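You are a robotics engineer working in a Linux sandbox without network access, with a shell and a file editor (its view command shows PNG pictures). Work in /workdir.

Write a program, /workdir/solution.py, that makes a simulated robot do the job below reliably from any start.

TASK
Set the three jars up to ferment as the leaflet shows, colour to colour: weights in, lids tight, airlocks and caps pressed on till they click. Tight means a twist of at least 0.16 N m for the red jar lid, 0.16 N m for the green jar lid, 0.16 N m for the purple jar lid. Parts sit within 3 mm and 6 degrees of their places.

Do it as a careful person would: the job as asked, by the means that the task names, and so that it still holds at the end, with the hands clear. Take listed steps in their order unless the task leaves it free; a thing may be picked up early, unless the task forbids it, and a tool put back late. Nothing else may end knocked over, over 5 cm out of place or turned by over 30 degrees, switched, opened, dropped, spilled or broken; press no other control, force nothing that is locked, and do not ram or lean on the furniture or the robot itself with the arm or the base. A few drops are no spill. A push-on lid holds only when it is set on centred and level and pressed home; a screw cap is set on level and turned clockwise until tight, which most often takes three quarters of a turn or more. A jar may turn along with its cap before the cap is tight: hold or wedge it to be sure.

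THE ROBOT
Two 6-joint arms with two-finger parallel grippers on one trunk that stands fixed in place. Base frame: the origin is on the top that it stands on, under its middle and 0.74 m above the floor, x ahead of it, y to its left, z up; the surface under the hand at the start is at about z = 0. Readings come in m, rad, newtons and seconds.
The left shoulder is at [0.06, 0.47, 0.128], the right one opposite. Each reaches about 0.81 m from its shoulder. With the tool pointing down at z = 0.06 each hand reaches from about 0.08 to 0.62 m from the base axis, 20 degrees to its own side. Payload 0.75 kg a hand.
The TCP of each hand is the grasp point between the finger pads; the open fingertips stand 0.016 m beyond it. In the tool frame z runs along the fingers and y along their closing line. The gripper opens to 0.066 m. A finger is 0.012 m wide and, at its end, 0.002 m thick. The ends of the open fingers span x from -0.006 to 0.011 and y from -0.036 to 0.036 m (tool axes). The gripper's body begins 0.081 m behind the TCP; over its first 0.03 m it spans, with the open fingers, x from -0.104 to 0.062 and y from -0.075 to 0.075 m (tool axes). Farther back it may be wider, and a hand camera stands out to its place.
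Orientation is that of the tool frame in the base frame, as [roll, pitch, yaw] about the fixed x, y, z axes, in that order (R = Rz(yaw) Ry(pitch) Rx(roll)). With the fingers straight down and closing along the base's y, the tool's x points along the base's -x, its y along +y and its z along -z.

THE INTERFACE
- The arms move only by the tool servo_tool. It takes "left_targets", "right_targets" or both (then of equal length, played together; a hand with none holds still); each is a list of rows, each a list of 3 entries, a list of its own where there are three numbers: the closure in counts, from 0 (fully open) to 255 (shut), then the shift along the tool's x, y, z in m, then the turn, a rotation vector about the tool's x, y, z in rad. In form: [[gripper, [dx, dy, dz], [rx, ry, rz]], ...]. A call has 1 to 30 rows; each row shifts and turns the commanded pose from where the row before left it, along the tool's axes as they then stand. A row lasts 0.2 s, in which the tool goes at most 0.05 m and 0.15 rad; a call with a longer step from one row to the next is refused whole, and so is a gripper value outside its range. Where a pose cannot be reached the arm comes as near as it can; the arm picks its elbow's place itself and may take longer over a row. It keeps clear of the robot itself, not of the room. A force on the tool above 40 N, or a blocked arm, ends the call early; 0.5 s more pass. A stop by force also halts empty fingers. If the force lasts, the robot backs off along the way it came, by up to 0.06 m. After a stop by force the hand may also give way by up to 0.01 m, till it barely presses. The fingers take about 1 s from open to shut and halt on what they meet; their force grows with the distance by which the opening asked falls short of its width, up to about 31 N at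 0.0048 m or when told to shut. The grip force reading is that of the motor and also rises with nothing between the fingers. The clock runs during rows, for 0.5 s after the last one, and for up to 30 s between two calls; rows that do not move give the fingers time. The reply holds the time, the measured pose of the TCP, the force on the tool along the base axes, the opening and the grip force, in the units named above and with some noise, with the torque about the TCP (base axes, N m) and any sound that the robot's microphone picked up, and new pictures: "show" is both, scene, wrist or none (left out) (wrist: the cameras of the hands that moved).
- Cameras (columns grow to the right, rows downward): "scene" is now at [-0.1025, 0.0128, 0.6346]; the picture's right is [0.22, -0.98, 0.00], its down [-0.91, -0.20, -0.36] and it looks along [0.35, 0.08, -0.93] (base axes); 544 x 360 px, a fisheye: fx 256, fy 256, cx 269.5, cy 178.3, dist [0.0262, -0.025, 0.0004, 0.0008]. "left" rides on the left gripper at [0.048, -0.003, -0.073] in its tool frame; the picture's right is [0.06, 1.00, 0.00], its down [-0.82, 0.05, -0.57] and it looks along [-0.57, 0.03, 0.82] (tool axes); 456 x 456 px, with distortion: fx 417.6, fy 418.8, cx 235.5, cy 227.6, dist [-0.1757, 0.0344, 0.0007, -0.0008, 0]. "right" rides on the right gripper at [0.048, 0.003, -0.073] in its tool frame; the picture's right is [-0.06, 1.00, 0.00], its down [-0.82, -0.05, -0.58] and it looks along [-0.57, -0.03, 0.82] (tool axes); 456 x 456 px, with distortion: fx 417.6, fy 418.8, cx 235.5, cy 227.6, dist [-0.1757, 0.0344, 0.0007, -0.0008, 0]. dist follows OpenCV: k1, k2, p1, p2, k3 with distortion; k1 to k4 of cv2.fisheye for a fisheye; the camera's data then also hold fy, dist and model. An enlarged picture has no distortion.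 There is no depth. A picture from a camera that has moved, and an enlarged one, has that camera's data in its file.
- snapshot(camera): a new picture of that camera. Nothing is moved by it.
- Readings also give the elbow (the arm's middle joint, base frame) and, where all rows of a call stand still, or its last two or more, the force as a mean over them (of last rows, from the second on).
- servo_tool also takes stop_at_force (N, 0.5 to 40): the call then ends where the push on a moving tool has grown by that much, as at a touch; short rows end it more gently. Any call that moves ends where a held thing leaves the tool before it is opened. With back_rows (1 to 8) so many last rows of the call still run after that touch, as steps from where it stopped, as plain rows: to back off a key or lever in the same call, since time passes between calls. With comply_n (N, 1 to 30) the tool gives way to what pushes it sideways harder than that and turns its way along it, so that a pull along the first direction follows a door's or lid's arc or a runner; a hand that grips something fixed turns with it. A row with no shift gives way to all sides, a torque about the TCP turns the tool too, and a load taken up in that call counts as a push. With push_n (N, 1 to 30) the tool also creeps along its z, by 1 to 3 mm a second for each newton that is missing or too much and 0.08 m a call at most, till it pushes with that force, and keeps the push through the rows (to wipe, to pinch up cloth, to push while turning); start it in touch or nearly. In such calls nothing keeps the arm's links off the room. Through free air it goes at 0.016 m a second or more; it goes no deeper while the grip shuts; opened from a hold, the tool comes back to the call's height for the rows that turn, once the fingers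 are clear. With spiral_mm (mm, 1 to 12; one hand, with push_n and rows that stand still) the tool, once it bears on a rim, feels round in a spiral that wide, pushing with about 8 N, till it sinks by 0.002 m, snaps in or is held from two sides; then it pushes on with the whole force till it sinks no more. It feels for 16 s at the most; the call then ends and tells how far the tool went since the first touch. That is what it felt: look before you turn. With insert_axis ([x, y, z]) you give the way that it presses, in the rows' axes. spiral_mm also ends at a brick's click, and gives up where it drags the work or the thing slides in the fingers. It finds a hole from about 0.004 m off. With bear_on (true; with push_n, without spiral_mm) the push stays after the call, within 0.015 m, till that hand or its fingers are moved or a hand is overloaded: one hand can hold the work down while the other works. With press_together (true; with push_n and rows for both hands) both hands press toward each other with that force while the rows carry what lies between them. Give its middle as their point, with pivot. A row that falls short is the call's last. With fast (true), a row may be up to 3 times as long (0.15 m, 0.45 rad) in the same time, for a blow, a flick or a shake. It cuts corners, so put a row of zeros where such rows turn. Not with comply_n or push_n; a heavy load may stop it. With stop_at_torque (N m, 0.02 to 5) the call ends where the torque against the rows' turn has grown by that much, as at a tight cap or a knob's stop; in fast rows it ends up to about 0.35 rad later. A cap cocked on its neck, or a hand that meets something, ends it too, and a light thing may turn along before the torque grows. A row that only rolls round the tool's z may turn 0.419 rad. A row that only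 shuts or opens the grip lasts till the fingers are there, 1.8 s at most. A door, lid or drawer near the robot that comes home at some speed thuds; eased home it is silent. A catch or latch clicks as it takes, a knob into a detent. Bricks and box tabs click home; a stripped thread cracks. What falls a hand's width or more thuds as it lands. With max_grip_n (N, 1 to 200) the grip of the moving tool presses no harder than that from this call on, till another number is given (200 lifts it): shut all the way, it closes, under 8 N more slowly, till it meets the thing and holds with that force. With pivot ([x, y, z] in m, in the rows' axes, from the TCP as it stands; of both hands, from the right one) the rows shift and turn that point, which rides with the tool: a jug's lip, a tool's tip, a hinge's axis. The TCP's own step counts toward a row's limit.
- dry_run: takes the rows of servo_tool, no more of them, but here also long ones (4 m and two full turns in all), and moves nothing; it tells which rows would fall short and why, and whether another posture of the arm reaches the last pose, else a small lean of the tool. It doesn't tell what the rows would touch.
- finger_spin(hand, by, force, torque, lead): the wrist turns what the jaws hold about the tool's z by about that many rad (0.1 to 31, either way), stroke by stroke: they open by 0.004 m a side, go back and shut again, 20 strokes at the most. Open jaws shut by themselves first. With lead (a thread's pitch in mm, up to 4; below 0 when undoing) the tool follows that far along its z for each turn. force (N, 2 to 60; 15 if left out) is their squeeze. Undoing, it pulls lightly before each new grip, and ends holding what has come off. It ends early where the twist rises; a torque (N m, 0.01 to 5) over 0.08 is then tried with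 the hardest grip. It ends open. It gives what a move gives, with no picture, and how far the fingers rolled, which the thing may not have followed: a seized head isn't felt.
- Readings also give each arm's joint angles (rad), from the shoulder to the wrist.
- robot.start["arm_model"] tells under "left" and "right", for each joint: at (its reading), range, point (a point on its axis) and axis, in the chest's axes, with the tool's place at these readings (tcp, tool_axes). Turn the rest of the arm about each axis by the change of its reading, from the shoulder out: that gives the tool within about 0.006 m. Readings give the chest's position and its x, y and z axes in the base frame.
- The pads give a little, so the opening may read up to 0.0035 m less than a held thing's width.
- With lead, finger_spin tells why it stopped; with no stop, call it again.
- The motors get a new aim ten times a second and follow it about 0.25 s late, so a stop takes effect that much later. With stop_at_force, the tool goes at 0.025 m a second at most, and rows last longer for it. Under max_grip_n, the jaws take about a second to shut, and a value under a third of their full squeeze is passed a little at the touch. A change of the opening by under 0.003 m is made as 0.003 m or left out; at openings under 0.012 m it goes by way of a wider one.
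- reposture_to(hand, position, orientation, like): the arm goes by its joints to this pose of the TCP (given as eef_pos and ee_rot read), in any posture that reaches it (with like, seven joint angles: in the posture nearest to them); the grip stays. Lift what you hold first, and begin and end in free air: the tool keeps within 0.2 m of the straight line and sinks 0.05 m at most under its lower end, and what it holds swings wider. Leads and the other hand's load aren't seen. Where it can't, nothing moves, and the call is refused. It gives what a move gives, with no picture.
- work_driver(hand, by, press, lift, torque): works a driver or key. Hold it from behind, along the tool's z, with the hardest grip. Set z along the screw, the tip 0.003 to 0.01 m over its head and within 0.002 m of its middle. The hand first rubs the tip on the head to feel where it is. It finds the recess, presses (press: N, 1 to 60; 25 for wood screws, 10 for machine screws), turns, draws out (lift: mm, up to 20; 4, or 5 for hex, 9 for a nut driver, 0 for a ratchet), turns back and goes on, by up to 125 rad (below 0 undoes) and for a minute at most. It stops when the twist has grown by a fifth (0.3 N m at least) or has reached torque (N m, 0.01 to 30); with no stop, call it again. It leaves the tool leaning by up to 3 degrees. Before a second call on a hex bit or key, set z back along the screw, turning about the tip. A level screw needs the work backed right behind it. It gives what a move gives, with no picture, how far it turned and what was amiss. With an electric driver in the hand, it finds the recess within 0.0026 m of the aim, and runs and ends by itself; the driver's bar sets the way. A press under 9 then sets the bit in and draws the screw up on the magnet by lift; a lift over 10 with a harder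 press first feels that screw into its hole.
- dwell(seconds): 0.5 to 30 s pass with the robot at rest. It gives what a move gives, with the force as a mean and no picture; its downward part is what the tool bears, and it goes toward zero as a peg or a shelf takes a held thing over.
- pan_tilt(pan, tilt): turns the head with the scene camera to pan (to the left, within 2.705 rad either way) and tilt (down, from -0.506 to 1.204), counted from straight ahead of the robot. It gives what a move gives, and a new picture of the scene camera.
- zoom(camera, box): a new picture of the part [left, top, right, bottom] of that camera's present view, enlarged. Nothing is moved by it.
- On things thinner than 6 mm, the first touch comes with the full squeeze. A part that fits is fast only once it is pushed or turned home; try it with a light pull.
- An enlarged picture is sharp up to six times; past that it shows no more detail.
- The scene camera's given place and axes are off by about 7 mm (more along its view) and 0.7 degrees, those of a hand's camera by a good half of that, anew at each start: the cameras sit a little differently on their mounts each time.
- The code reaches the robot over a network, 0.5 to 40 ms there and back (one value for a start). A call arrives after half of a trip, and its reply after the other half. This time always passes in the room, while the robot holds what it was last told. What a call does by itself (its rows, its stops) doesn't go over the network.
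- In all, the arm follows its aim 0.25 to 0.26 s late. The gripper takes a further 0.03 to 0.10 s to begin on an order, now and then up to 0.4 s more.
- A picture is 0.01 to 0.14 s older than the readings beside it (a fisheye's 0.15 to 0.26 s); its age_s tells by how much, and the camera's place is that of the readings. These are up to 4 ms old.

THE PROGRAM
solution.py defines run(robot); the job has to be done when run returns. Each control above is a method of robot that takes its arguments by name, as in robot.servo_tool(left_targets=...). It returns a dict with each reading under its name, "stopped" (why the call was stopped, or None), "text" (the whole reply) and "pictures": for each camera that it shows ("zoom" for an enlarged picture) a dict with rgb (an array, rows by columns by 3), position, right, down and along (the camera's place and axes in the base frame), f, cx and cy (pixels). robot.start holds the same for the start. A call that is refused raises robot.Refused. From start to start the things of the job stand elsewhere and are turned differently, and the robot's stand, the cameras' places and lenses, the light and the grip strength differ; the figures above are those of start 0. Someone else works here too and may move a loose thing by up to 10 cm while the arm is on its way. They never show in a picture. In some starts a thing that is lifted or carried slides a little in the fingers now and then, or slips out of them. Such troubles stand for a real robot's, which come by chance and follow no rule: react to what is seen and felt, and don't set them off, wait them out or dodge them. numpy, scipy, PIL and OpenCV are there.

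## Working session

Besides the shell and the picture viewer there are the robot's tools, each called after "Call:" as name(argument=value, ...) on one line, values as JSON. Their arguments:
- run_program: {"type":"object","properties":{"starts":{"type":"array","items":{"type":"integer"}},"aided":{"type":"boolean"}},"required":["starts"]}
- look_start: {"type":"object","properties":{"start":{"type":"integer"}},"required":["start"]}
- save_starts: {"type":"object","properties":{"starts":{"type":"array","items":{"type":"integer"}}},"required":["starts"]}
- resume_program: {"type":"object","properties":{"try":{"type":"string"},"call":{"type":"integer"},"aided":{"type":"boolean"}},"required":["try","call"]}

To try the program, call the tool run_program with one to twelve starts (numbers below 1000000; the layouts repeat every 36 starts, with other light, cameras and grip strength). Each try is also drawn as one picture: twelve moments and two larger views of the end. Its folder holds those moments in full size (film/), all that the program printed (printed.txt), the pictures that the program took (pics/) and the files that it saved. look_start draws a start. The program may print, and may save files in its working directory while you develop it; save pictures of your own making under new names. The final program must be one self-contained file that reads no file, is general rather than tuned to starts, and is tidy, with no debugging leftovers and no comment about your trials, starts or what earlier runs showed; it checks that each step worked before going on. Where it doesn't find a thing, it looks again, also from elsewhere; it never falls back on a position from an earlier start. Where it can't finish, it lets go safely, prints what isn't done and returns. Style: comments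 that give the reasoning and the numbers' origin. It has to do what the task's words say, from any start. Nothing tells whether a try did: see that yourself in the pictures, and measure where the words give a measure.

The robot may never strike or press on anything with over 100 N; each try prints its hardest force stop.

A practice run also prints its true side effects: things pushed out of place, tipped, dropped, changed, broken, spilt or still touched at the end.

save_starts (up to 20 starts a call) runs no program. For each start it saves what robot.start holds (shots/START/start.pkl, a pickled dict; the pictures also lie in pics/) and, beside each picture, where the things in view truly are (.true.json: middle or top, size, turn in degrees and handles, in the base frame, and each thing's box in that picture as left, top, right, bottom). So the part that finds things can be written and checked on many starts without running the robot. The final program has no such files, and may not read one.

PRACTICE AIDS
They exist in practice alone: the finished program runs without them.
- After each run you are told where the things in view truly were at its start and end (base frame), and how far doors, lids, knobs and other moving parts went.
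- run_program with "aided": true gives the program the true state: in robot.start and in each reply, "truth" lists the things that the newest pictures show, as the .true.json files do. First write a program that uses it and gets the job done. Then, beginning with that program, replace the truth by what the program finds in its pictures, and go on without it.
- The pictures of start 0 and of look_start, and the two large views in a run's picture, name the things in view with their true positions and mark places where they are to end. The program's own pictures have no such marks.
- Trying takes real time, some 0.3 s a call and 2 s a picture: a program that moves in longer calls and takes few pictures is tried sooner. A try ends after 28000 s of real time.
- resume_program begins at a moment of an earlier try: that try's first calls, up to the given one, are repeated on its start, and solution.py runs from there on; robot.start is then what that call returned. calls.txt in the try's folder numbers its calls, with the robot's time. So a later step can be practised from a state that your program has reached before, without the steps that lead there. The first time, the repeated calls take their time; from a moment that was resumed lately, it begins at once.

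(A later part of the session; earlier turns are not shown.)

```bash
cd /workdir && cat src/f_find.py src/k_job.py
```

```text
# ---------------------------------------------------------- finding things

# The step in each channel at which an outline counts as fully there.
CONTRAST = {'red': 0.15, 'green': 0.15, 'purple': 0.15, 'pickles': 0.09, 'beets': 0.045, 'glass': 0.05,
            'wood': 0.12, 'rack': 0.2}
# The contrast at which a thing counts as seen. Lids and caps can pass for each
# other and for an airlock's stem, so at first they are taken only with more.
SEEN, SURE = 0.42, {LID: 0.3, CAP: 0.35}


def outline(view, kind, pose):
    edges = kind.edges(apply(inverse(pose), view.eye))
    return placed(edges[edges[:, 9] > 0], pose)


def misfits(matches):
    return np.concatenate([((view.project(points) - found) * normals).sum(1) for view, points, found, normals in matches])


def contrast(view, thing, pose, shifts, hidden):
    """For each shift of the pose: how much of the outline has the thing's
    colour just inside it and not just outside, from 0 to 1."""
    edges = outline(view, thing.kind, pose)
    edges = edges[::len(edges) // 100 + 1]
    pixels, normals = across(view, edges)
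    gap = normals * 2.2 * MM * view.focal[0] / ((pose[:3, 3] - view.eye) @ view.pose[:3, 2])
    pixels = view.project(edges[:, :3] + shifts[:, None])
    channel, full, weights = view.channel(thing.channel), CONTRAST[thing.channel], None
    if thing.kind is AIRLOCK:
        # The bell is pale behind the clear body, and counts less.
        bell = apply(inverse(pose), edges[:, :3])[:, 2] > 36 * MM
        full, weights = np.where(bell, 0.3 * full, full), np.where(bell, 0.6, 1)
    inner, outer = sample(channel, pixels - gap), sample(channel, pixels + gap)
    step = np.clip((np.minimum(inner, 2.5 * full) - np.maximum(outer, -0.5 * full)) / full, -0.3, 1)
    return np.average(np.where(view.shows(pixels) & (sample(hidden, pixels - gap) < 0.5), step, 0.2), 1, weights)


def lying(heading, pitch=0.0, height=16 * MM):
    """An airlock on its side, the axis at its middle so high, its open end raised by pitch."""
    return shift(z=height) @ turn_z(heading) @ turn_y(np.pi / 2 - pitch) @ shift(z=-AIRLOCK.middle[2])


def attitudes(kind, lean):
    """The ways in which a thing may rest on the table."""
    if kind is AIRLOCK:
        return [lying(heading * DEG, lean[0] * DEG, lean[1] * MM) for heading in range(0, 360, 10)]
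    turns = {JAR: range(0, 90, 10), BLOCK: range(0, 180, 4), RACK: [0]}.get(kind, [0])
    return [turn_z(angle * DEG) for angle in turns]


def highest(candidates):
    return max(candidates, key=lambda c: c[1], default=(None, 0.0))


def search(view, thing, world, hidden, near=None, radius=0.0, lean=(0, 16)):
    """The pose on the table that fits the picture best, and its contrast."""
    kind, poses = thing.kind, attitudes(thing.kind, lean)
    low, high = world.table if near is None else np.clip([near[:2] - radius, near[:2] + radius], *world.table)
    pitch = 4 * MM if kind in (JAR, BLOCK, RACK) else 2.5 * MM
    spots = grid(np.arange(low[0], high[0], pitch), np.arange(low[1], high[1], pitch), [apply(poses[0], kind.spot)[2]])
    pixels = view.project(spots)
    # A jar's neck pales its contents in a ring, so three heights are tried.
    probes = spots[:, None] + EZ * np.array([-0.025, 0, 0.04] if kind is JAR else [0])[:, None]
    coloured = sample(view.channel(thing.channel), view.project(probes)).max(1) > 0.5 * CONTRAST[thing.channel]
    covered = hidden.copy()
    if world.leaflet.pose is not None:
        blank(view, covered, world.leaflet)
    spots = spots[coloured & view.shows(pixels) & (sample(covered, pixels) < 0.5)]
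    if kind is not RACK:
        spots = spots[world.distance(spots, [world.block, *world.parts]) > 3 * MM]
    cells = np.unique(np.round(spots[:, :2] / 0.07) @ [1, 1000], return_inverse=True)[1]

    def best(pose, shifts):
        scores = contrast(view, thing, pose, shifts, hidden)
        return frame(shifts[scores.argmax()]) @ pose, scores.max()

    def polished(pose):
        steps = np.linspace(-0.75, 0.75, 7) * pitch
        turns = [0] if len(poses) == 1 else np.linspace(-6, 6, 5) * DEG
        middle = pose @ shift(*kind.spot)
        return highest(best(nudged(middle, np.r_[0, 0, 0, 0, 0, turn]) @ shift(*-kind.spot), grid(steps, steps, [0]))
                       for turn in turns)
    coarse = [highest(best(frame(group.mean(0) - apply(attitude, kind.spot)) @ attitude, group - group.mean(0))
                      for attitude in poses) for group in (spots[cells == cell] for cell in np.unique(cells))]
    return highest(polished(pose) for pose, _ in sorted(coarse, key=lambda c: -c[1])[:3])


# How far from a guess an edge is sought, in mm, round by round.
COARSE, FINE = (3, 2, 2, 1.2, 0.8, 0.6), (0.9, 0.7, 0.5, 0.4)


def refine(views, thing, pose, spread, world=None, reaches=COARSE):
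    """Fits the pose to the edges in the views, by steps about the thing's middle
    of about the given spread. Returns the pose and the share of the outline in
    view that then lies on an edge. Edges are first taken in the thing's colour,
    which ignores shadows, and last in all colours, which is sharper."""
    kind = thing.kind
    middle, back, step = pose @ shift(*kind.middle), shift(*-kind.middle), np.zeros(6)
    for reach in np.array(reaches) * MM:
        pose, matches, count = nudged(middle, step) @ back, [], 0
        fine = reach < 1 * MM
        for view in views:
            edges = kind.edges(apply(inverse(pose), view.eye))
            edges = edges if fine else edges[edges[:, 9] > 0]
            points = apply(pose, edges[:, :3])
            seen = view.shows(view.project(points))
            if world is not None:
                sight = points[:, None] + unit(view.eye - points)[:, None] * np.arange(4, 130, 5)[:, None] * MM
                seen &= world.distance(sight, [thing]).min(1) > 0
            if not seen.any():
                continue
            edges = edges[seen]
            pixels = max(reach * view.focal[0] / ((middle[:3, 3] - view.eye) @ view.pose[:3, 2]), 1.5)
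            found, normals, steps = match_edges(view, placed(edges, pose), round(2 * pixels) / 2, None if fine else thing.channel)
            good = steps > (0.035 if fine else 0.15 * CONTRAST[thing.channel])
            matches.append((view, edges[good, :3], found[good], normals[good], edges[good, 9] > 0))
            count += edges[:, 9].sum()
        if sum(len(m[1]) for m in matches) < 12:
            return pose, 0.0

        def residuals(x):
            moved = nudged(middle, x) @ back
            return misfits([(m[0], apply(moved, m[1]), m[2], m[3]) for m in matches])
        step, _ = solve(residuals, step, 0, spread, max(pixels / 3, 0.6), 3)
    close = np.abs(residuals(step)) < 1
    return nudged(middle, step) @ back, (close & np.concatenate([m[4] for m in matches])).sum() / max(count, 25)


def support(view, kind, pose, steps, gap):
    """For each small step (shift, turn about the thing's middle) from the pose: the
    share of the thing's edges that lie within gap pixels of a step of colour."""
    edges = placed(kind.edges(apply(inverse(pose), view.eye)), pose)
    edges = edges[view.shows(view.project(edges[:, :3]))]
    if len(edges) < 12:
        return np.zeros(len(steps))
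    edges, middle = edges[::len(edges) // 120 + 1], apply(pose, kind.middle)
    turns = Rotation.from_rotvec(steps[:, 3:]).as_matrix()
    pixels = view.project((edges[:, :3] - middle) @ turns.transpose(0, 2, 1) + middle + steps[:, None, :3])
    gap = gap * across(view, edges)[1]
    step = np.linalg.norm(sample(view.rgb, pixels + gap) - sample(view.rgb, pixels - gap), axis=-1)
    return np.where(view.shows(pixels), step / (step + 0.05), 0.4).mean(1)


def resting(kind, height=1.5 * MM):
    """How far a thing on the table may be off a first guess, for refine()."""
    return np.array([5 * MM, 5 * MM, height, 0.15 * DEG, 0.15 * DEG, (6 if kind in (JAR, AIRLOCK, BLOCK, RACK) else 0.01) * DEG])


def blank(view, hidden, thing):
    """Marks the pixels that a known thing covers, so that nothing else is made of them."""
    for solid in thing.kind.solids:
        points = apply(thing.pose, solid.skin())
        pixels = view.project(points[unit(points - view.eye) @ view.pose[:3, 2] > 0.3])
        if len(pixels):
            hull = cv2.convexHull(np.round(pixels).astype(np.int32))
            cv2.fillConvexPoly(hidden, hull, 1)
            cv2.polylines(hidden, [hull], True, 1, 5)


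def find_table(view, world):
    """Draws the table's bounds in to where the map stops being white."""
    x, y = np.arange(0.2, 0.75, 0.004), np.arange(-0.72, 0.72, 0.004)
    rgb = sample(view.rgb, view.project(grid(x, y, [0]))).reshape(len(x), len(y), 3)
    white = (rgb.min(2) > 0.6) & (np.ptp(rgb, axis=2) < 0.15)
    off = y[(white[x < 0.6].mean(0) < 0.3) & (np.abs(y) > 0.45)]
    beyond = x[(white[:, np.abs(y) < 0.5].mean(1) < 0.5) & (x > 0.55)]
    world.table[:, 1] = off[off < 0].max(initial=-0.7) + 0.01, off[off > 0].min(initial=0.7) - 0.01
    world.table[1, 0] = beyond.min(initial=0.72) - 0.01


def find_leaflet(view):
    """By its print: the digits 5 and 6 and two dark drawings of the rack, with
    blank paper round them (mm to the left of its middle, and up the sheet)."""
    marks = np.array([(191, 127), (91, 127), (25, 57), (0, 53), (-25, 49), (-120, 67), (-150, 67), (-180, 67),
                      (0, 20), (-150, 30), (-150, 100), (-50, 125), (-100, 40), (150, 12), (60, 100), (30, 125)])
    points = apply(turn_y(LEAFLET_LEAN), np.c_[np.zeros(len(marks)), marks] * MM)
    dark = cv2.GaussianBlur(view.channel('dark'), (0, 0), 4)
    places, best, best_pose = grid(np.arange(0.36, 0.7, 0.004), np.arange(-0.35, 0.35, 0.004), [0]), 0, None
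    for angle in np.arange(-30, 31, 2) * DEG:
        values = sample(dark, view.project(places[:, None] + apply(turn_z(angle), points)))
        scores = np.sort(values[:, :8])[:, 1:6].mean(1) - np.sort(values[:, 8:])[:, 2:7].mean(1)
        if scores.max() > best:
            best, best_pose = scores.max(), frame(places[scores.argmax()]) @ turn_z(angle) @ turn_y(LEAFLET_LEAN)
    return best_pose, best


class Head:
    """The scene camera, turned so that it sees the whole table."""

    def __init__(self, robot):
        self.robot, self.correction = robot, np.zeros(6)
        self.wide = View(robot.pan_tilt(pan=0, tilt=1.1)['pictures']['scene'])

    def zoom(self, centre, side):
        corner = np.clip(centre - side / 2, 0, self.wide.size - side)
        return self.robot.zoom(camera='scene', box=[int(k) for k in (*corner, *(corner + side))])['pictures']['zoom']

    def map(self):
        corners = self.wide.project(grid([0, 0.3, 0.64], [-0.62, 0, 0.62], [0, 0.1]))
        low, high = corners.min(0), corners.max(0)
        side = ((high - low) / [4, 2]).max() + 6
        centres = grid(*[np.linspace(a + side / 2, b - side / 2, n) for a, b, n in zip(low, high, (4, 2))])
        view = table_map([self.zoom(centre, side) for centre in centres])
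        view.pose = nudged(view.pose, self.correction)
        return view

    def close_up(self, point):
        view = View(self.zoom(self.wide.project(point), 70))
        view.pose = nudged(view.pose, self.correction)
        return view

    def find_rack(self, view, world):
        """The rack fixes the frame of all later work. It is level and on the
        table, which also corrects the height and lean of this camera."""
        rack, given = world.rack, view.pose
        rack.pose, score = search(view, rack, world, view.hidden, np.array([0.3, 0]), 0.25)
        if score < 0.5:
            raise Trouble('the rack was not found')
        start, x = rack.pose, np.zeros(6)

        def residuals(x):
            self.correction = np.r_[0, 0, x[3:], 0]
            view.pose, rack.pose = nudged(given, self.correction), nudged(start, np.r_[x[:2], 0, 0, 0, x[2]])
            return misfits([(view, apply(rack.pose, local), found, normals)])
        for reach in (8, 5, 3, 2, 2):
            _, points, found, normals = match_rack(view, rack, reach)
            local = apply(inverse(rack.pose), points)
            x, _ = solve(residuals, x, 0, np.array([0.03, 0.03, 3 * DEG, 0.008, 0.7 * DEG, 0.7 * DEG]), max(reach / 4, 0.4))
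            residuals(x)


def match_rack(view, rack, reach):
    """A side of the rack that is seen at a glancing angle mirrors the table, so its foot is left out."""
    eye = apply(inverse(rack.pose), view.eye)
    edges = RACK.edges(eye)
    facing = (unit(eye - edges[:, :3]) * unit(edges[:, 6:9] * [1, 1, 0])).sum(1)
    edges = placed(edges[((edges[:, 2] > 37 * MM) | (facing > 0.3)) & ((edges[:, 9] > 0) | (reach <= 2))], rack.pose)
    found, normals, steps = match_edges(view, edges, reach, 'rack' if reach > 2 else None)
    return view, edges[steps > 0.06, :3], found[steps > 0.06], normals[steps > 0.06]


def in_block(view, thing, world, hidden):
    """An airlock may still stand in one of the block's three holes, on its collar."""
    shifts = grid([0], [-0.07, 0, 0.07], [0]) @ world.block.pose[:3, :3].T
    pose = world.block.pose @ shift(z=13 * MM)
    scores = contrast(view, thing, pose, shifts, hidden)
    return frame(shifts[scores.argmax()]) @ pose, scores.max()


def survey(view, world, things):
    """Finds the things in a map of the table, the surest kinds first. One that
    does not show keeps the place where it was last seen."""
    hidden = view.hidden.copy()
    for thing in [world.rack, *world.parts]:
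        if thing.pose is not None and thing not in things:
            blank(view, hidden, thing)
    found = {}

    def take(thing, pose, score):
        found[thing], thing.pose = score, pose
        if thing.kind is not BLOCK:
            blank(view, hidden, thing)
    things = sorted(things, key=lambda t: (BLOCK, JAR, LID, CAP, AIRLOCK, WEIGHT).index(t.kind))
    nearby = grid(*[np.linspace(-3, 3, 7) * MM] * 2, [0])
    for thing in (t for t in things if t.pose is not None):
        score = contrast(view, thing, thing.pose, nearby, hidden).max()
        if score > max(SEEN, thing.score - 0.15):
            take(thing, thing.pose, score)
    for sure in (True, False):
        for thing in (t for t in things if t not in found):
            pose, score = search(view, thing, world, hidden)
            if thing.kind is AIRLOCK and world.block.pose is not None:
                pose, score = highest([(pose, score), in_block(view, thing, world, hidden)])
            if score <= SEEN + sure * SURE.get(thing.kind, 0):
                continue
            # A half hidden thing fits in wrong ways too, so near its known place only a clear fit counts.
            if thing.pose is None or score > 0.65 or np.linalg.norm(apply(pose, thing.kind.middle) - thing.middle) > 0.04:
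                take(thing, refine([view], thing, pose, resting(thing.kind, 0.1 * MM))[0], score)
                thing.score, thing.tried = score, []
            else:
                take(thing, thing.pose, score)
    return found


# ----------------------------------------------------------------- the job

class Job:
    def __init__(self, robot):
        self.robot, self.world, self.head = robot, World(), None
        self.arms = [Arm(robot, side) for side in SHOULDER]

    def use(self, arm=None):
        """Only one arm is ever over the table."""
        for other in self.arms:
            if other is not arm:
                park(self.world, other)

    def loose(self):
        return [part for part in self.world.parts if not part.done]

    def is_due(self, part):
        return all(self.world.part(kind, part.colour).done for kind in KINDS[:KINDS.index(part.kind)])

    def look_over(self, view=None):
        """Finds the loose parts anew with the head, since someone may have moved them."""
        world = self.world
        self.use()
        about = [part for part in self.loose() if not on_seat(world, part, part.pose)]
        weights = [part for part in about if part.kind is WEIGHT]
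        before = [part.pose for part in weights if part.pose is not None]
        found = survey(view or self.head.map(), world, [world.block, *about])
        # The weights are alike: each jar gets the one that lies most to its side.
        poses = [part.pose for part in weights if part in found]
        poses += [old for old in before if all(np.linalg.norm((old - new)[:3, 3]) > 0.03 for new in poses)]
        poses = sorted(poses[:len(weights)], key=lambda pose: pose[1, 3])
        for part, pose in itertools.zip_longest(weights[::-1], poses):
            part.pose = pose

    def look_at(self, point, slant, count, skip=()):
        """Pictures of a point by the nearer hand that can take them, the last from straight above."""
        for arm in sorted(self.arms, key=lambda arm: np.linalg.norm(SHOULDER[arm.side] - point)):
            joints, sights = viewpoints(self.world, arm, [point], slant, skip)
            if len(joints):
                self.use(arm)
                return [look_from(self.world, arm, q) for q in joints[[*unlike(sights, count - 1), sights[:, 2].argmin()]]]
        return []

    def inspect(self, part):
        """The head tells places to a few millimetres; in a tight spot that is not enough to plan with."""
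        views = self.look_at(part.middle, 30 * DEG, 2, [part])
        if views:
            sight(self.world, views, part)

    def scan(self, part, count):
        """Seeks a part with the hands' cameras, first where the head cannot see and near its last place."""
        world = self.world
        spots = grid(*[np.arange(low + 0.02, high, 0.025) for low, high in world.table.T], [0.01])
        spots = spots[world.distance(spots) > 0.008]
        chance = 0.03 + ~in_sight(world, self.head.wide.eye, spots) * (spots[:, 0] > 0.15)
        if part.home is not None:
            chance += np.exp(-np.linalg.norm(spots - part.home[:3, 3], axis=1) / 0.1)
        near = np.linalg.norm(spots[:, None] - spots, axis=2) < 0.07
        for _ in range(count):
            if part.pose is None and chance.any():
                target = ((near @ chance) * (chance > 0)).argmax()
                chance[near[target]] = 0
                for view in self.look_at(spots[target], 40 * DEG, 1):
                    chance[view.shows(view.project(spots)) & in_sight(world, view.eye, spots)] *= 0.05
                    survey(view, world, [part])

    def seek(self, part):
        """A part that is missing may have fallen into its place, or lie where the head does not see it."""
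        world = self.world
        if part.home is not None:
            part.pose, there = seat(world, part), False
            try:
                there = any(is_home(world, view, part) for view in self.look_at(part.middle, 30 * DEG, 2, stack(world, part)))
            finally:
                part.pose = part.pose if there else None
        self.scan(part, 30)
        if part.pose is None and part.fast:
            part.pose = seat(world, part)
        if part.pose is None:
            raise Lost(f'the {part} is nowhere to be seen')

    def prepare(self):
        world = self.world
        self.use()
        self.head = Head(self.robot)
        view = self.head.map()
        self.head.find_rack(view, world)
        find_table(view, world)
        world.leaflet.pose, _ = find_leaflet(view)
        self.look_over(view)
        for arm in self.arms:
            self.use(arm)
            calibrate(world, arm)

    def get_to_know(self, part):
        if part.pose is None:
            self.scan(part, 5)
        if part.pose is not None and part.kind is AIRLOCK and gap_round(self.world, part) < 0.025:
            self.inspect(part)

    def move(self, part, hold, pose):
        self.use(hold.arm)
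        pick(self.world, part, hold)
        put_down(self.world, hold.arm, pose)
        part.tried, part.detours = [], part.detours + 1

    def make_room(self, part):
        """A part that the filled rack would bar the way to is moved while it can still be taken."""
        world = self.world
        if part.pose is not None and not self.is_due(part):
            now, then = (cheapest(passing(w, part, part.pose, all_holds(self.arms, part, False), False))
                         for w in (world, later(world, part)))
            if then > now + 0.7:
                _, hold, pose = plan(world, self.arms, part)
                if pose is not None:
                    self.move(part, hold, pose)

    def clear_round(self, part):
        """Moves away the nearest loose part that can be moved."""
        world = self.world
        others = [other for other in self.loose() if other is not part and other.pose is not None]
        for other in sorted(others, key=lambda other: np.linalg.norm(other.middle - part.middle)):
            if np.linalg.norm(other.middle - part.middle) < 0.14 and not on_seat(world, other, other.pose):
                _, hold, pose = plan(world, self.arms, other, must_move=True)
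                if hold:
                    return self.move(other, hold, pose)

    def bring_near(self, part):
        """Returns a hold by which the part can be fitted in one go, if need be after moving it."""
        remedies = [self.inspect, self.clear_round]
        for _ in range(5):
            _, hold, pose = plan(self.world, self.arms, part)
            if hold and pose is None:
                return hold
            if hold:
                self.move(part, hold, pose)
            elif remedies:
                remedies.pop(0)(part)
        raise Trouble(f'there is no way to take the {part}')

    def fit(self, part):
        world = self.world
        if part.pose is None:
            self.seek(part)
        if not on_seat(world, part, part.pose):
            hold = self.bring_near(part)
            self.use(hold.arm)
            pick(world, part, hold)
            put_on(world, hold.arm, enter(world, hold.arm))
        elif part.fast or part.kind in (JAR, WEIGHT):
            part.done = True
        else:
            # It was left loose on its seat, and is taken up there.
            ways = passing(world, part, part.pose, all_holds(self.arms, part, True), False)
            if not ways:
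                raise Trouble(f'there is no way to take the {part}')
            arm, goal = ways[0].arm, seat(world, part)
            self.use(arm)
            grasp(world, part, ways[0])
            put_on(world, arm, goal @ turn_z(heading(arm, goal)))

    def recover(self):
        for arm in self.arms:
            for attempt in range(5):
                try:
                    free_hand(self.world, arm, attempt)
                    break
                except Trouble as trouble:
                    print(trouble)

    def persist(self, part, step, attempts=1):
        for attempt in range(attempts):
            try:
                if attempt or step == self.fit:
                    self.look_over()
                return step(part)
            except Trouble as trouble:
                print(f'{part}: {trouble}')
                self.recover()

    def turn_order(self, kind):
        """The jars come from the left and the lids from the right, and the far place goes first, so
        that nothing has to pass over a finished one. The middle airlock needs room at its sides."""
        order = {LID: (0, 1, 2), AIRLOCK: (1, 0, 2), CAP: (0, 1, 2)}.get(kind, (2, 1, 0))
        return [self.world.part(kind, COLOURS[i]) for i in order]

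    def work(self):
        self.prepare()
        for part in self.loose():
            self.persist(part, self.get_to_know)
        for kind in KINDS:
            for part in self.loose():
                self.persist(part, self.make_room, 3)
            for part in filter(self.is_due, self.turn_order(kind)):
                self.persist(part, self.fit, 7)
                if part.kind is JAR and part.pose is None:
                    raise Trouble(f'the {part} is missing, and the arms might knock it over')


def run(robot):
    job = Job(robot)
    try:
        job.work()
    except Trouble as trouble:
        print(trouble)
        job.recover()
    try:
        job.use()
    except Trouble as trouble:
        print(trouble)
    print('Not done: ' + ', '.join(map(str, job.loose())) if job.loose() else 'All three jars are set up.')
```

```bash
cd /workdir && cat src/g_route.py src/h_plan.py
```

```text
# ------------------------------------------------------------------ routes

TRAVEL_ROOM = 0.018
# An empty hand crosses the table at least this high, in case a jar has been moved into its way.
OVER_JARS = 0.145


def carried_points(arm):
    return None if arm.held is None else apply(arm.in_hand, arm.held.kind.skin)


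def raised(arm, q, height, inward):
    """The way from q straight up to a height, drawn toward the shoulder by at least inward."""
    start = arm.pose(q)
    toward = unit((SHOULDER[arm.side] - start[:3, 3]) * [1, 1, 0])
    for pull in inward + np.array([0, 0.02, 0.05, 0.09]):
        path = arm.line(nudged(start, np.r_[toward * pull + EZ * max(height - start[2, 3], 0), 0, 0, 0]), start)
        if path is not None:
            return [q, *path]
    return None


def swing(arm, start, goal):
    """The way by the joints; an upright jar is kept so along it, since it is open."""
    path = np.linspace(start, goal, int(np.abs(goal - start).max() / 0.04) + 2)
    tools = arm.pose(path)
    if arm.held is not None and arm.held.kind is JAR:
        ups = (tools @ arm.in_hand)[:, :3, 2]
        if min(ups[0, 2], ups[-1, 2]) > 0.95:
            level = arm.reach(np.array([nudged(tool, np.r_[0, 0, 0, np.cross(up, EZ)]) for tool, up in zip(tools, ups)]), SLACK)
            return list(level) if np.abs(level - path).max() < 0.6 else None
    return list(path)


def route(world, arm, goal, opening):
    """The lowest clear way to the goal: up, across, down. Low, so that whatever
    slips from the fingers falls as short a way as can be."""
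    carried = carried_points(arm)
    at_ends = world.clearance(arm, [arm.q, goal], opening, carried)
    ends = np.array([arm.pose()[:3, 3], arm.pose(goal)[:3, 3]])
    best, best_room = None, -np.inf
    lowest = ends[:, 2].min()
    if carried is None and np.linalg.norm(ends[1] - ends[0]) > 0.08:
        lowest = max(lowest, OVER_JARS)
    heights = np.arange(lowest, max(lowest + 0.01, 0.36), 0.02)
    for height, inward in sorted(itertools.product(heights, (0, 0.06, 0.14)), key=lambda c: c[0] + 1.5 * c[1]):
        up, down = raised(arm, arm.q, height, inward), raised(arm, goal, height, inward)
        over = up and down and swing(arm, up[-1], down[-1])
        if not over:
            continue
        path = np.array(up + over[1:-1] + down[::-1])
        # Near its ends the way can have no more room than the ends have.
        gone = np.linalg.norm(arm.pose(path)[:, None, :3, 3] - ends, axis=2)
        needed = np.minimum((at_ends - 2 * MM + 0.15 * gone).min(1), TRAVEL_ROOM)
        room = (world.clearance(arm, path, opening, carried) - needed).min()
        if room >= 0:
            return path[1:]
        if room > best_room:
            best, best_room = path[1:], room
    if best_room < -0.012:
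        raise Trouble(f'no clear way for the {arm.side} arm')
    return best


def travel(world, arm, goal, **options):
    arm.follow(route(world, arm, goal, max(arm.opening, FULL_OPENING * (1 - arm.grip / 255))), **options)


def parking(arm):
    """High up beside the table, out of the head's sight of it and of the other arm's way."""
    return np.array([0.45 * np.sign(SHOULDER[arm.side][1]), -0.78, 1.87, 0, 1.75, 0])


def park(world, arm):
    if np.abs(arm.q - parking(arm)).max() > 0.1:
        travel(world, arm, parking(arm), pace=0.035)


# The hand's camera in the tool's frame, near enough for aiming it.
CAMERA = frame((0.048, 0, -0.073)) @ turn_y(-34.8 * DEG)


def in_sight(world, eye, points, skip=()):
    """Whether the line from each point to the eye (or to its own eye) is free, but for its first 12 mm."""
    rays = points[:, None] + unit(eye - points)[:, None] * np.arange(0.012, 0.2, 0.008)[:, None]
    return world.distance(rays, skip, 0.01).min(1) > 0.002


def viewpoints(world, arm, targets, slant, skip=()):
    """Easy, clear postures in which the hand's camera has a free view of one of the
    targets, looking at most slant off the vertical. Returns them and their lines of sight."""
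    random, count = np.random.default_rng(0), 2000
    heading, tilt, roll, far = random.uniform((-np.pi, 0, -np.pi, 0.18), (np.pi, 1.05, np.pi, 0.29), (count, 4)).T
    cameras = turn_z(heading) @ turn_y(np.pi - tilt) @ turn_z(roll) @ CAMERA
    aims, sights = random.choice(targets, count), cameras[:, :3, 2].copy()
    cameras[:, :3, 3] = aims - far[:, None] * sights
    q = arm.reach(cameras @ inverse(CAMERA))
    good = np.flatnonzero((-sights[:, 2] > np.cos(slant)) & (q[:, 2] > 0.6) & (q[:, 4] > 0.5) & (np.abs(q[:, 3]) < 1.2))
    good = good[(world.clearance(arm, q[good], FULL_OPENING) > 0.03) & in_sight(world, cameras[good, :3, 3], aims[good], skip)]
    return q[good], sights[good]


def unlike(features, count):
    """The indices of so many rows that are as unlike each other as can be."""
    chosen = []
    while len(chosen) < min(count, len(features)):
        others = features[chosen] if chosen else features.mean(0)
        chosen.append(np.linalg.norm(features[:, None] - others, axis=2).min(1).argmax())
    return chosen


def look_from(world, arm, q, opening=FULL_OPENING):
    arm.grip = counts(opening)
    travel(world, arm, q)
    return arm.view()


# ------------------------------------------------------------- calibration
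# The hands truly lie degrees off their readings. The rack is screwed down and
# of known size, so each arm looks at it from several sides, and the errors of
# its joints are fitted to those pictures. The fingers' edges, seen in the same
# pictures, tell how the camera sits on the hand.

def fit_mount(arm, views):
    for reach in (25, 14, 8, 5, 3, 2):
        matches = []
        for view in views:
            view.pose, edges = nudged(view.given_mount, arm.mount), finger_edges(view.opening)
            view.hidden = np.zeros_like(view.hidden)
            found, normals, steps = match_edges(view, edges, reach, 'dark')
            matches.append((view, edges[steps > 0.3, :3], found[steps > 0.3], normals[steps > 0.3]))

        def residuals(mount):
            for view in views:
                view.pose = nudged(view.given_mount, mount)
            return misfits(matches)
        arm.mount, _ = solve(residuals, arm.mount, 0, MOUNT_SPREAD, max(reach / 3, 0.4))
    for view in views:
        arm.locate(view)


def aim_at_rack(view, rack):
    """Turns and shifts one view until the rack's outline lies on the picture."""
    start, edges = view.pose, outline(view, RACK, rack.pose)
    wood = cv2.GaussianBlur(view.channel('rack'), (0, 0), 2)
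    turns = Rotation.from_rotvec(grid(*[np.arange(-7, 7.1, 1) * DEG] * 3))
    axes = turns.as_matrix() @ start[:3, :3]
    inner, outer = (view.lens((edges[:, :3] + side * 3 * MM * edges[:, 6:9] - view.eye) @ axes) for side in (-1, 1))
    score = ((sample(wood, inner) - sample(wood, outer)) * view.shows(outer)).sum(1)
    step = np.r_[0, 0, 0, turns.as_rotvec()[score.argmax()]]
    for reach in (12, 8, 5, 3):
        view.pose = nudged(start, step)
        match = match_rack(view, rack, reach)

        def residuals(x):
            view.pose = nudged(start, x)
            return misfits([match])
        step, _ = solve(residuals, step, 0, np.r_[np.full(3, 0.015), np.full(3, 0.08)], reach / 4)
    return match


def fit_arm(arm, views, rack):
    """Returns how far the rack's edges lie off the fit in each view, in pixels."""
    matches = [aim_at_rack(view, rack) for view in views]

    def residuals(error):
        for view in views:
            view.pose = arm.pose(view.q, error) @ view.mount
        return misfits(matches)
    for scale, reach in ((20, 0), (6, 0), (2, 6), (1, 3), (0.6, 2), (0.5, 0)):
        arm.error, _ = solve(residuals, arm.error, 0, ARM_SPREAD, scale)
        residuals(arm.error)
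        if reach:
            matches = [match_rack(view, rack, reach) for view in views]
    return np.array([np.median(np.abs(misfits([m]))) if len(m[1]) > 20 else np.inf for m in matches])


def calibrate(world, arm):
    """Takes twelve views, and more until ten of them agree to within a pixel."""
    targets = apply(world.rack.pose, grid([0], np.linspace(-0.1, 0.1, 11), [0.03]))
    joints, views = viewpoints(world, arm, targets, 53 * DEG, [world.rack])[0], []
    if len(joints) >= 24:
        chosen = joints[unlike(joints / joints.std(0), 24)]
        for batch in np.split(chosen, (12, 18)):
            for q, opening in zip(batch[np.argsort(batch[:, 5])], itertools.cycle((0.066, 0.04, 0.055, 0.025))):
                views.append(look_from(world, arm, q, opening))
            fit_mount(arm, views)
            views = [view for view, misfit in zip(views, fit_arm(arm, views, world.rack)) if misfit < 1]
            if len(views) >= 10:
                return
    raise Trouble(f'the {arm.side} arm could not be calibrated on the rack')


# ------------------------------------------------------------------- plans

# One way to take a part: the arm, the part's pose in the tool's frame, the width
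# that is gripped, the fingers' opening before that, and how risky it all is.
Hold = namedtuple('Hold', 'arm in_hand width opening cost')
# For a kind of part: the straight way down into its place and the way back on which
# the fingers clear it (m), its mass (kg), the holds for fitting it and those for merely moving it.
Grip = namedtuple('Grip', 'rise back mass fitting moving')


def holds(width, margin, pad, heights, tilts, cost=0.0, dip=0):
    """Holds in mm and degrees, the first ones best. The point pad of the tool's x-z
    plane lies on the part's axis at one of the heights, the tool leans off that axis
    by one of the tilts, and the fingers open by margin more than the width. A
    leaning fingertip dips by its half width, which low holds make up for."""
    found = []
    for (i, height), (k, tilt) in itertools.product(enumerate(heights), enumerate(tilts)):
        tool = (shift(z=(height + dip * abs(np.sin(tilt * DEG))) * MM) @ turn_y(np.pi - tilt * DEG)
                @ shift(-pad[0] * MM, 0, -pad[1] * MM))
        found.append(Hold(None, inverse(tool), width * MM, (width + margin) * MM, cost + 0.25 * i + 0.1 * k))
    return found


LEANS = (0, 12, -12, 24, -24, 36, -36, 48, -48)
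SIDEWAYS = (-90, 90, -75, 75, -105, 105, -60, 60, -120, 120)
GRIPS = {
    JAR: Grip(0.038, 0.06, 0.25, holds(56, 10, (2.5, 0), (70,), LEANS), []),
    WEIGHT: Grip(0.028, 0.024, 0.03, holds(14, 14, (3, 10.5), (17.5,), LEANS[:3], dip=5),
                 holds(14, 14, (3, 10.5), (17.5,), LEANS[3:], 0.3, 5)),
    LID: Grip(0.018, 0.022, 0.01, holds(55, 11, (0, 10), (8.5,), LEANS[:1]), holds(55, 11, (0, 10), (8.5,), LEANS[1:], 0.1, 5)),
    # An airlock lies on its side and has to end upright, so it is taken aslant; with a
    # negative tilt the camera sees past it to the lid. Where it lies hard by something,
    # it is first taken out with less opening, or by its slim collar.
    AIRLOCK: Grip(0.016, 0.04, 0.02,
                  holds(31.6, 13, (3, 6), (50, 62), (-45, -52, -38, -60)) + holds(31.6, 13, (3, 6), (50,), (45, 55, 0, 20), 0.9),
                  holds(31.6, 13, (3, 6), (50,), SIDEWAYS[:6]) + holds(31.6, 9, (3, 9), (50, 42, 62, 72), SIDEWAYS, 0.4)
                  + holds(15, 11, (3, 11), (13,), SIDEWAYS, 1.0)),
    CAP: Grip(0.018, 0.02, 0.005, holds(37.8, 13, (3, 12), (6.5,), LEANS, dip=5), [])}
# How high each part's origin lies over that of the one that carries it.
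SEATS = {JAR: 10 * MM, WEIGHT: 84 * MM, LID: 97 * MM, AIRLOCK: 12 * MM, CAP: 71.5 * MM}
CARRIERS = {WEIGHT: JAR, LID: JAR, AIRLOCK: LID, CAP: AIRLOCK}
# How far a part is lifted off the table before it is looked at.
LIFT = 0.012


def seat(world, part):
    """The pose in which a part is to end."""
    if part.kind is JAR:
        return world.rack.pose @ shift(0, POCKET_Y[part.colour], SEATS[JAR])
    carrier = world.part(CARRIERS[part.kind], part.colour)
    return (carrier.pose if carrier.done else seat(world, carrier)) @ shift(z=SEATS[part.kind])


def on_seat(world, part, pose):
    return pose is not None and np.linalg.norm((pose - seat(world, part))[:3, 3]) < 0.01


def stack(world, part):
    """The part and what stands in the rack under its seat."""
    return [p for p in world.parts if p is part or (p.done and p.colour == part.colour)]


def gap_round(world, part):
    return world.distance(apply(part.pose, part.kind.skin), [part]).min()


def strain(q):
    """Grows as the elbow or the wrist straightens and as the rolls near their ends. With
    the elbow under about 0.55 rad, the joints' friction alone can read as an overload."""
    return (3 * np.exp((0.55 - q[..., 2]) / 0.2) + np.exp((JOINT_LOW[4] - q[..., 4]) / 0.25)
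            + 0.3 * (q[..., 3] / 1.2) ** 2 + 0.4 * (q[..., 5] / 2.9) ** 4)


def look_offset(kind, in_hand):
    """From the gripping pose back to one where the camera has the whole part in
    view: it sees from 6 to 64 degrees off the fingers' direction."""
    back = 0.09 if kind is JAR else 0.055
    x, _, z = apply(in_hand, kind.middle) - CAMERA[:3, 3]
    return shift(max(x + (z + back) * np.tan(24 * DEG), 0), 0, -back)


def stances(world, part, pose, ways, placing, leeway=0):
    """The tool's poses for some holds of one arm while the part has this pose, turned about
    its axis in steps, and what each costs. The hand must also be able to rise from there
    and to draw back along its fingers. A move that is under way has some leeway (1)."""
    arm, grip, seated = ways[0].arm, GRIPS[part.kind], on_seat(world, part, pose)
    turns = turn_z(np.arange(0, 360, 90 if part.kind is JAR else 10) * DEG)
    tools = pose @ turns @ np.array([inverse(way.in_hand) for way in ways])[:, None]
    lasts = np.array([shift(z=-grip.back / 2) if placing else look_offset(part.kind, way.in_hand) for way in ways])
    stages = [tools, shift(z=grip.rise if seated else LIFT) @ tools, tools @ shift(z=-grip.back), tools @ lasts[:, None]]
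    joints = arm.reach(np.stack(stages, 2), leeway * SLACK / 2)
    openings = np.array([[way.opening] * len(turns) for way in ways])
    able = (np.ptp(joints, axis=2).max(-1) < 1) & (tools[..., 2, 2] < -0.35)
    over = fingers(tools[able], openings[able])[..., 2].min(1) - min(apply(pose, part.kind.skin)[:, 2].min(), 0)
    able[able] = fair = over > (1 - 4 * leeway) * MM
    skip = stack(world, part) if seated else [part]
    room = world.clearance(arm, joints[able].reshape(-1, 6), np.repeat(openings[able], 4), skip=skip, table=0.05)
    room, costs = room.reshape(-1, 4).min(1), np.full(able.shape, np.inf)
    costs[able] = (np.where(room > -3 * leeway * MM, 5 * np.exp(-room / 0.005), np.inf) + np.exp(-over[fair] / 0.0015)
                   + strain(joints[able]).max(1) + 2 * np.abs(tools[able][:, 2, 1]))
    return tools, costs, joints[:, :, 0]


def stance(world, part, pose, hold, placing, near=None):
    """The best of them for one hold, if need be near to some joint angles."""
    tools, costs, joints = (rows[0] for rows in stances(world, part, pose, [hold], placing, 1))
    if costs.min() == np.inf:
        raise Trouble(f'the {part} needs another hold')
    return tools[np.argmin(costs if near is None else costs + np.abs(np.nan_to_num(joints) - near).max(1))]


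def all_holds(arms, part, fitting):
    """What has failed before costs more."""
    grip = GRIPS[part.kind]
    return [hold._replace(arm=arm, cost=hold.cost + sum(0.3 + (old.in_hand is hold.in_hand) for old in part.tried if old.arm is arm))
            for arm in arms for hold in grip.fitting + ([] if fitting else grip.moving)]


def passing(world, part, pose, ways, placing):
    """Those of the holds that work at this pose too, with that cost added, cheapest first."""
    found = []
    for side in SHOULDER:
        own = [way for way in ways if way.arm.side == side]
        costs = stances(world, part, pose, own, placing)[1].min(1) if own else []
        found += [way._replace(cost=way.cost + cost) for way, cost in zip(own, costs) if cost < np.inf]
    return sorted(found, key=lambda way: way.cost)


def cheapest(ways):
    return ways[0].cost if ways else np.inf


def later(world, part):
    """The world as it will be when the part's turn has come."""
    future = copy.copy(world)
    future.parts = [p if p is part else copy.copy(p) for p in world.parts]
    for other in future.parts:
        if KINDS.index(other.kind) < KINDS.index(part.kind) and not other.done:
            other.pose, other.done = seat(future, other), True
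    return future


def free_places(world, part, near, legs):
    """Roomy places on the table, the best first: near to a point, within easy reach
    for each leg of the way, and in the head's sight. Gives the part's poses at each."""
    spots, rack = grid(np.arange(0.1, 0.52, 0.02), np.arange(-0.5, 0.51, 0.02), [0.01]), world.rack.pose[:3, 3]
    room = np.minimum(world.distance(spots, [part]), later(world, part).distance(spots + 0.08 * EZ, [part]))
    room -= {AIRLOCK: 0.03, JAR: 0.025, LID: 0.015}.get(part.kind, 0.005)
    hidden = (spots[:, 0] > rack[0]) & (np.abs(spots[:, 1] - rack[1]) < 0.22)
    merit = 5 * np.minimum(room, 0.05) - np.linalg.norm(spots - near, axis=1) - 0.15 * hidden
    for ways in legs:
        far = np.array([np.linalg.norm((spots - SHOULDER[way.arm.side])[:, :2], axis=1) for way in ways])
        merit -= (3 * np.maximum(np.abs(far - 0.38) - 0.12, 0) + [[0.1 * way.cost] for way in ways]).min(0)
    merit[room < 0.022] = -np.inf
    while merit.max() > -np.inf:
        spot = spots[merit.argmax()] * [1, 1, 0]
        merit[np.linalg.norm(spots - spot, axis=1) < 0.04] = -np.inf
        toward = np.arctan2(*(SHOULDER[legs[-1][0].arm.side] - spot)[1::-1])
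        if part.kind is AIRLOCK:
            yield [frame(spot) @ lying(toward + angle * DEG) for angle in (0, 35, -35, 70, -70, 120, -120, 180)]
        else:
            yield [frame(spot) @ turn_z(toward + angle * DEG) for angle in ((0, 30, 60) if part.kind is JAR else (0,))]


def detour(world, part, takers, fitters):
    """The best place to which one of the takers can bring the part, and from which one of the
    fitters can fit it when its turn comes. Returns the cost of both legs, the first hold and the pose."""
    takers, fitters = ([way for way in ways[:20] if way.cost < ways[0].cost + 3] for ways in (takers, fitters))
    future, best = later(world, part), (np.inf, None, None)
    for count, poses in enumerate(itertools.islice(free_places(world, part, part.middle, (takers, fitters)), 30)):
        for pose in poses:
            second = cheapest(passing(future, part, pose, fitters, False))
            if second + cheapest(takers) < best[0]:
                first = passing(world, part, pose, takers, True)
                if cheapest(first) + second < best[0]:
                    best = cheapest(first) + second, first[0], pose
        if best[0] < cheapest(takers) + cheapest(fitters) + 1 + 0.4 * count:
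            break
    return best


def plan(world, arms, part, must_move=False):
    """How to get a part to its seat when its turn comes: the cost, the hold and, if a
    detour by the table is the safer way, the pose to which it is brought first."""
    future = later(world, part)
    fitters = passing(future, part, seat(world, part), all_holds(arms, part, True), True)
    direct = [] if must_move else passing(future, part, part.pose, fitters, False)
    best = (cheapest(direct), direct and direct[0], None)
    # A detour costs something by itself, and more each time.
    extra = 1 + 2 * part.detours
    if best[0] > cheapest(fitters) + extra + 1.5:
        takers = passing(world, part, part.pose, all_holds(arms, part, False), False)
        if best[0] > cheapest(takers) + cheapest(fitters) + extra + 0.5:
            cost, hold, pose = detour(world, part, takers, fitters)
            best = min(best, (cost + extra, hold, pose), key=lambda choice: choice[0])
    return best
```

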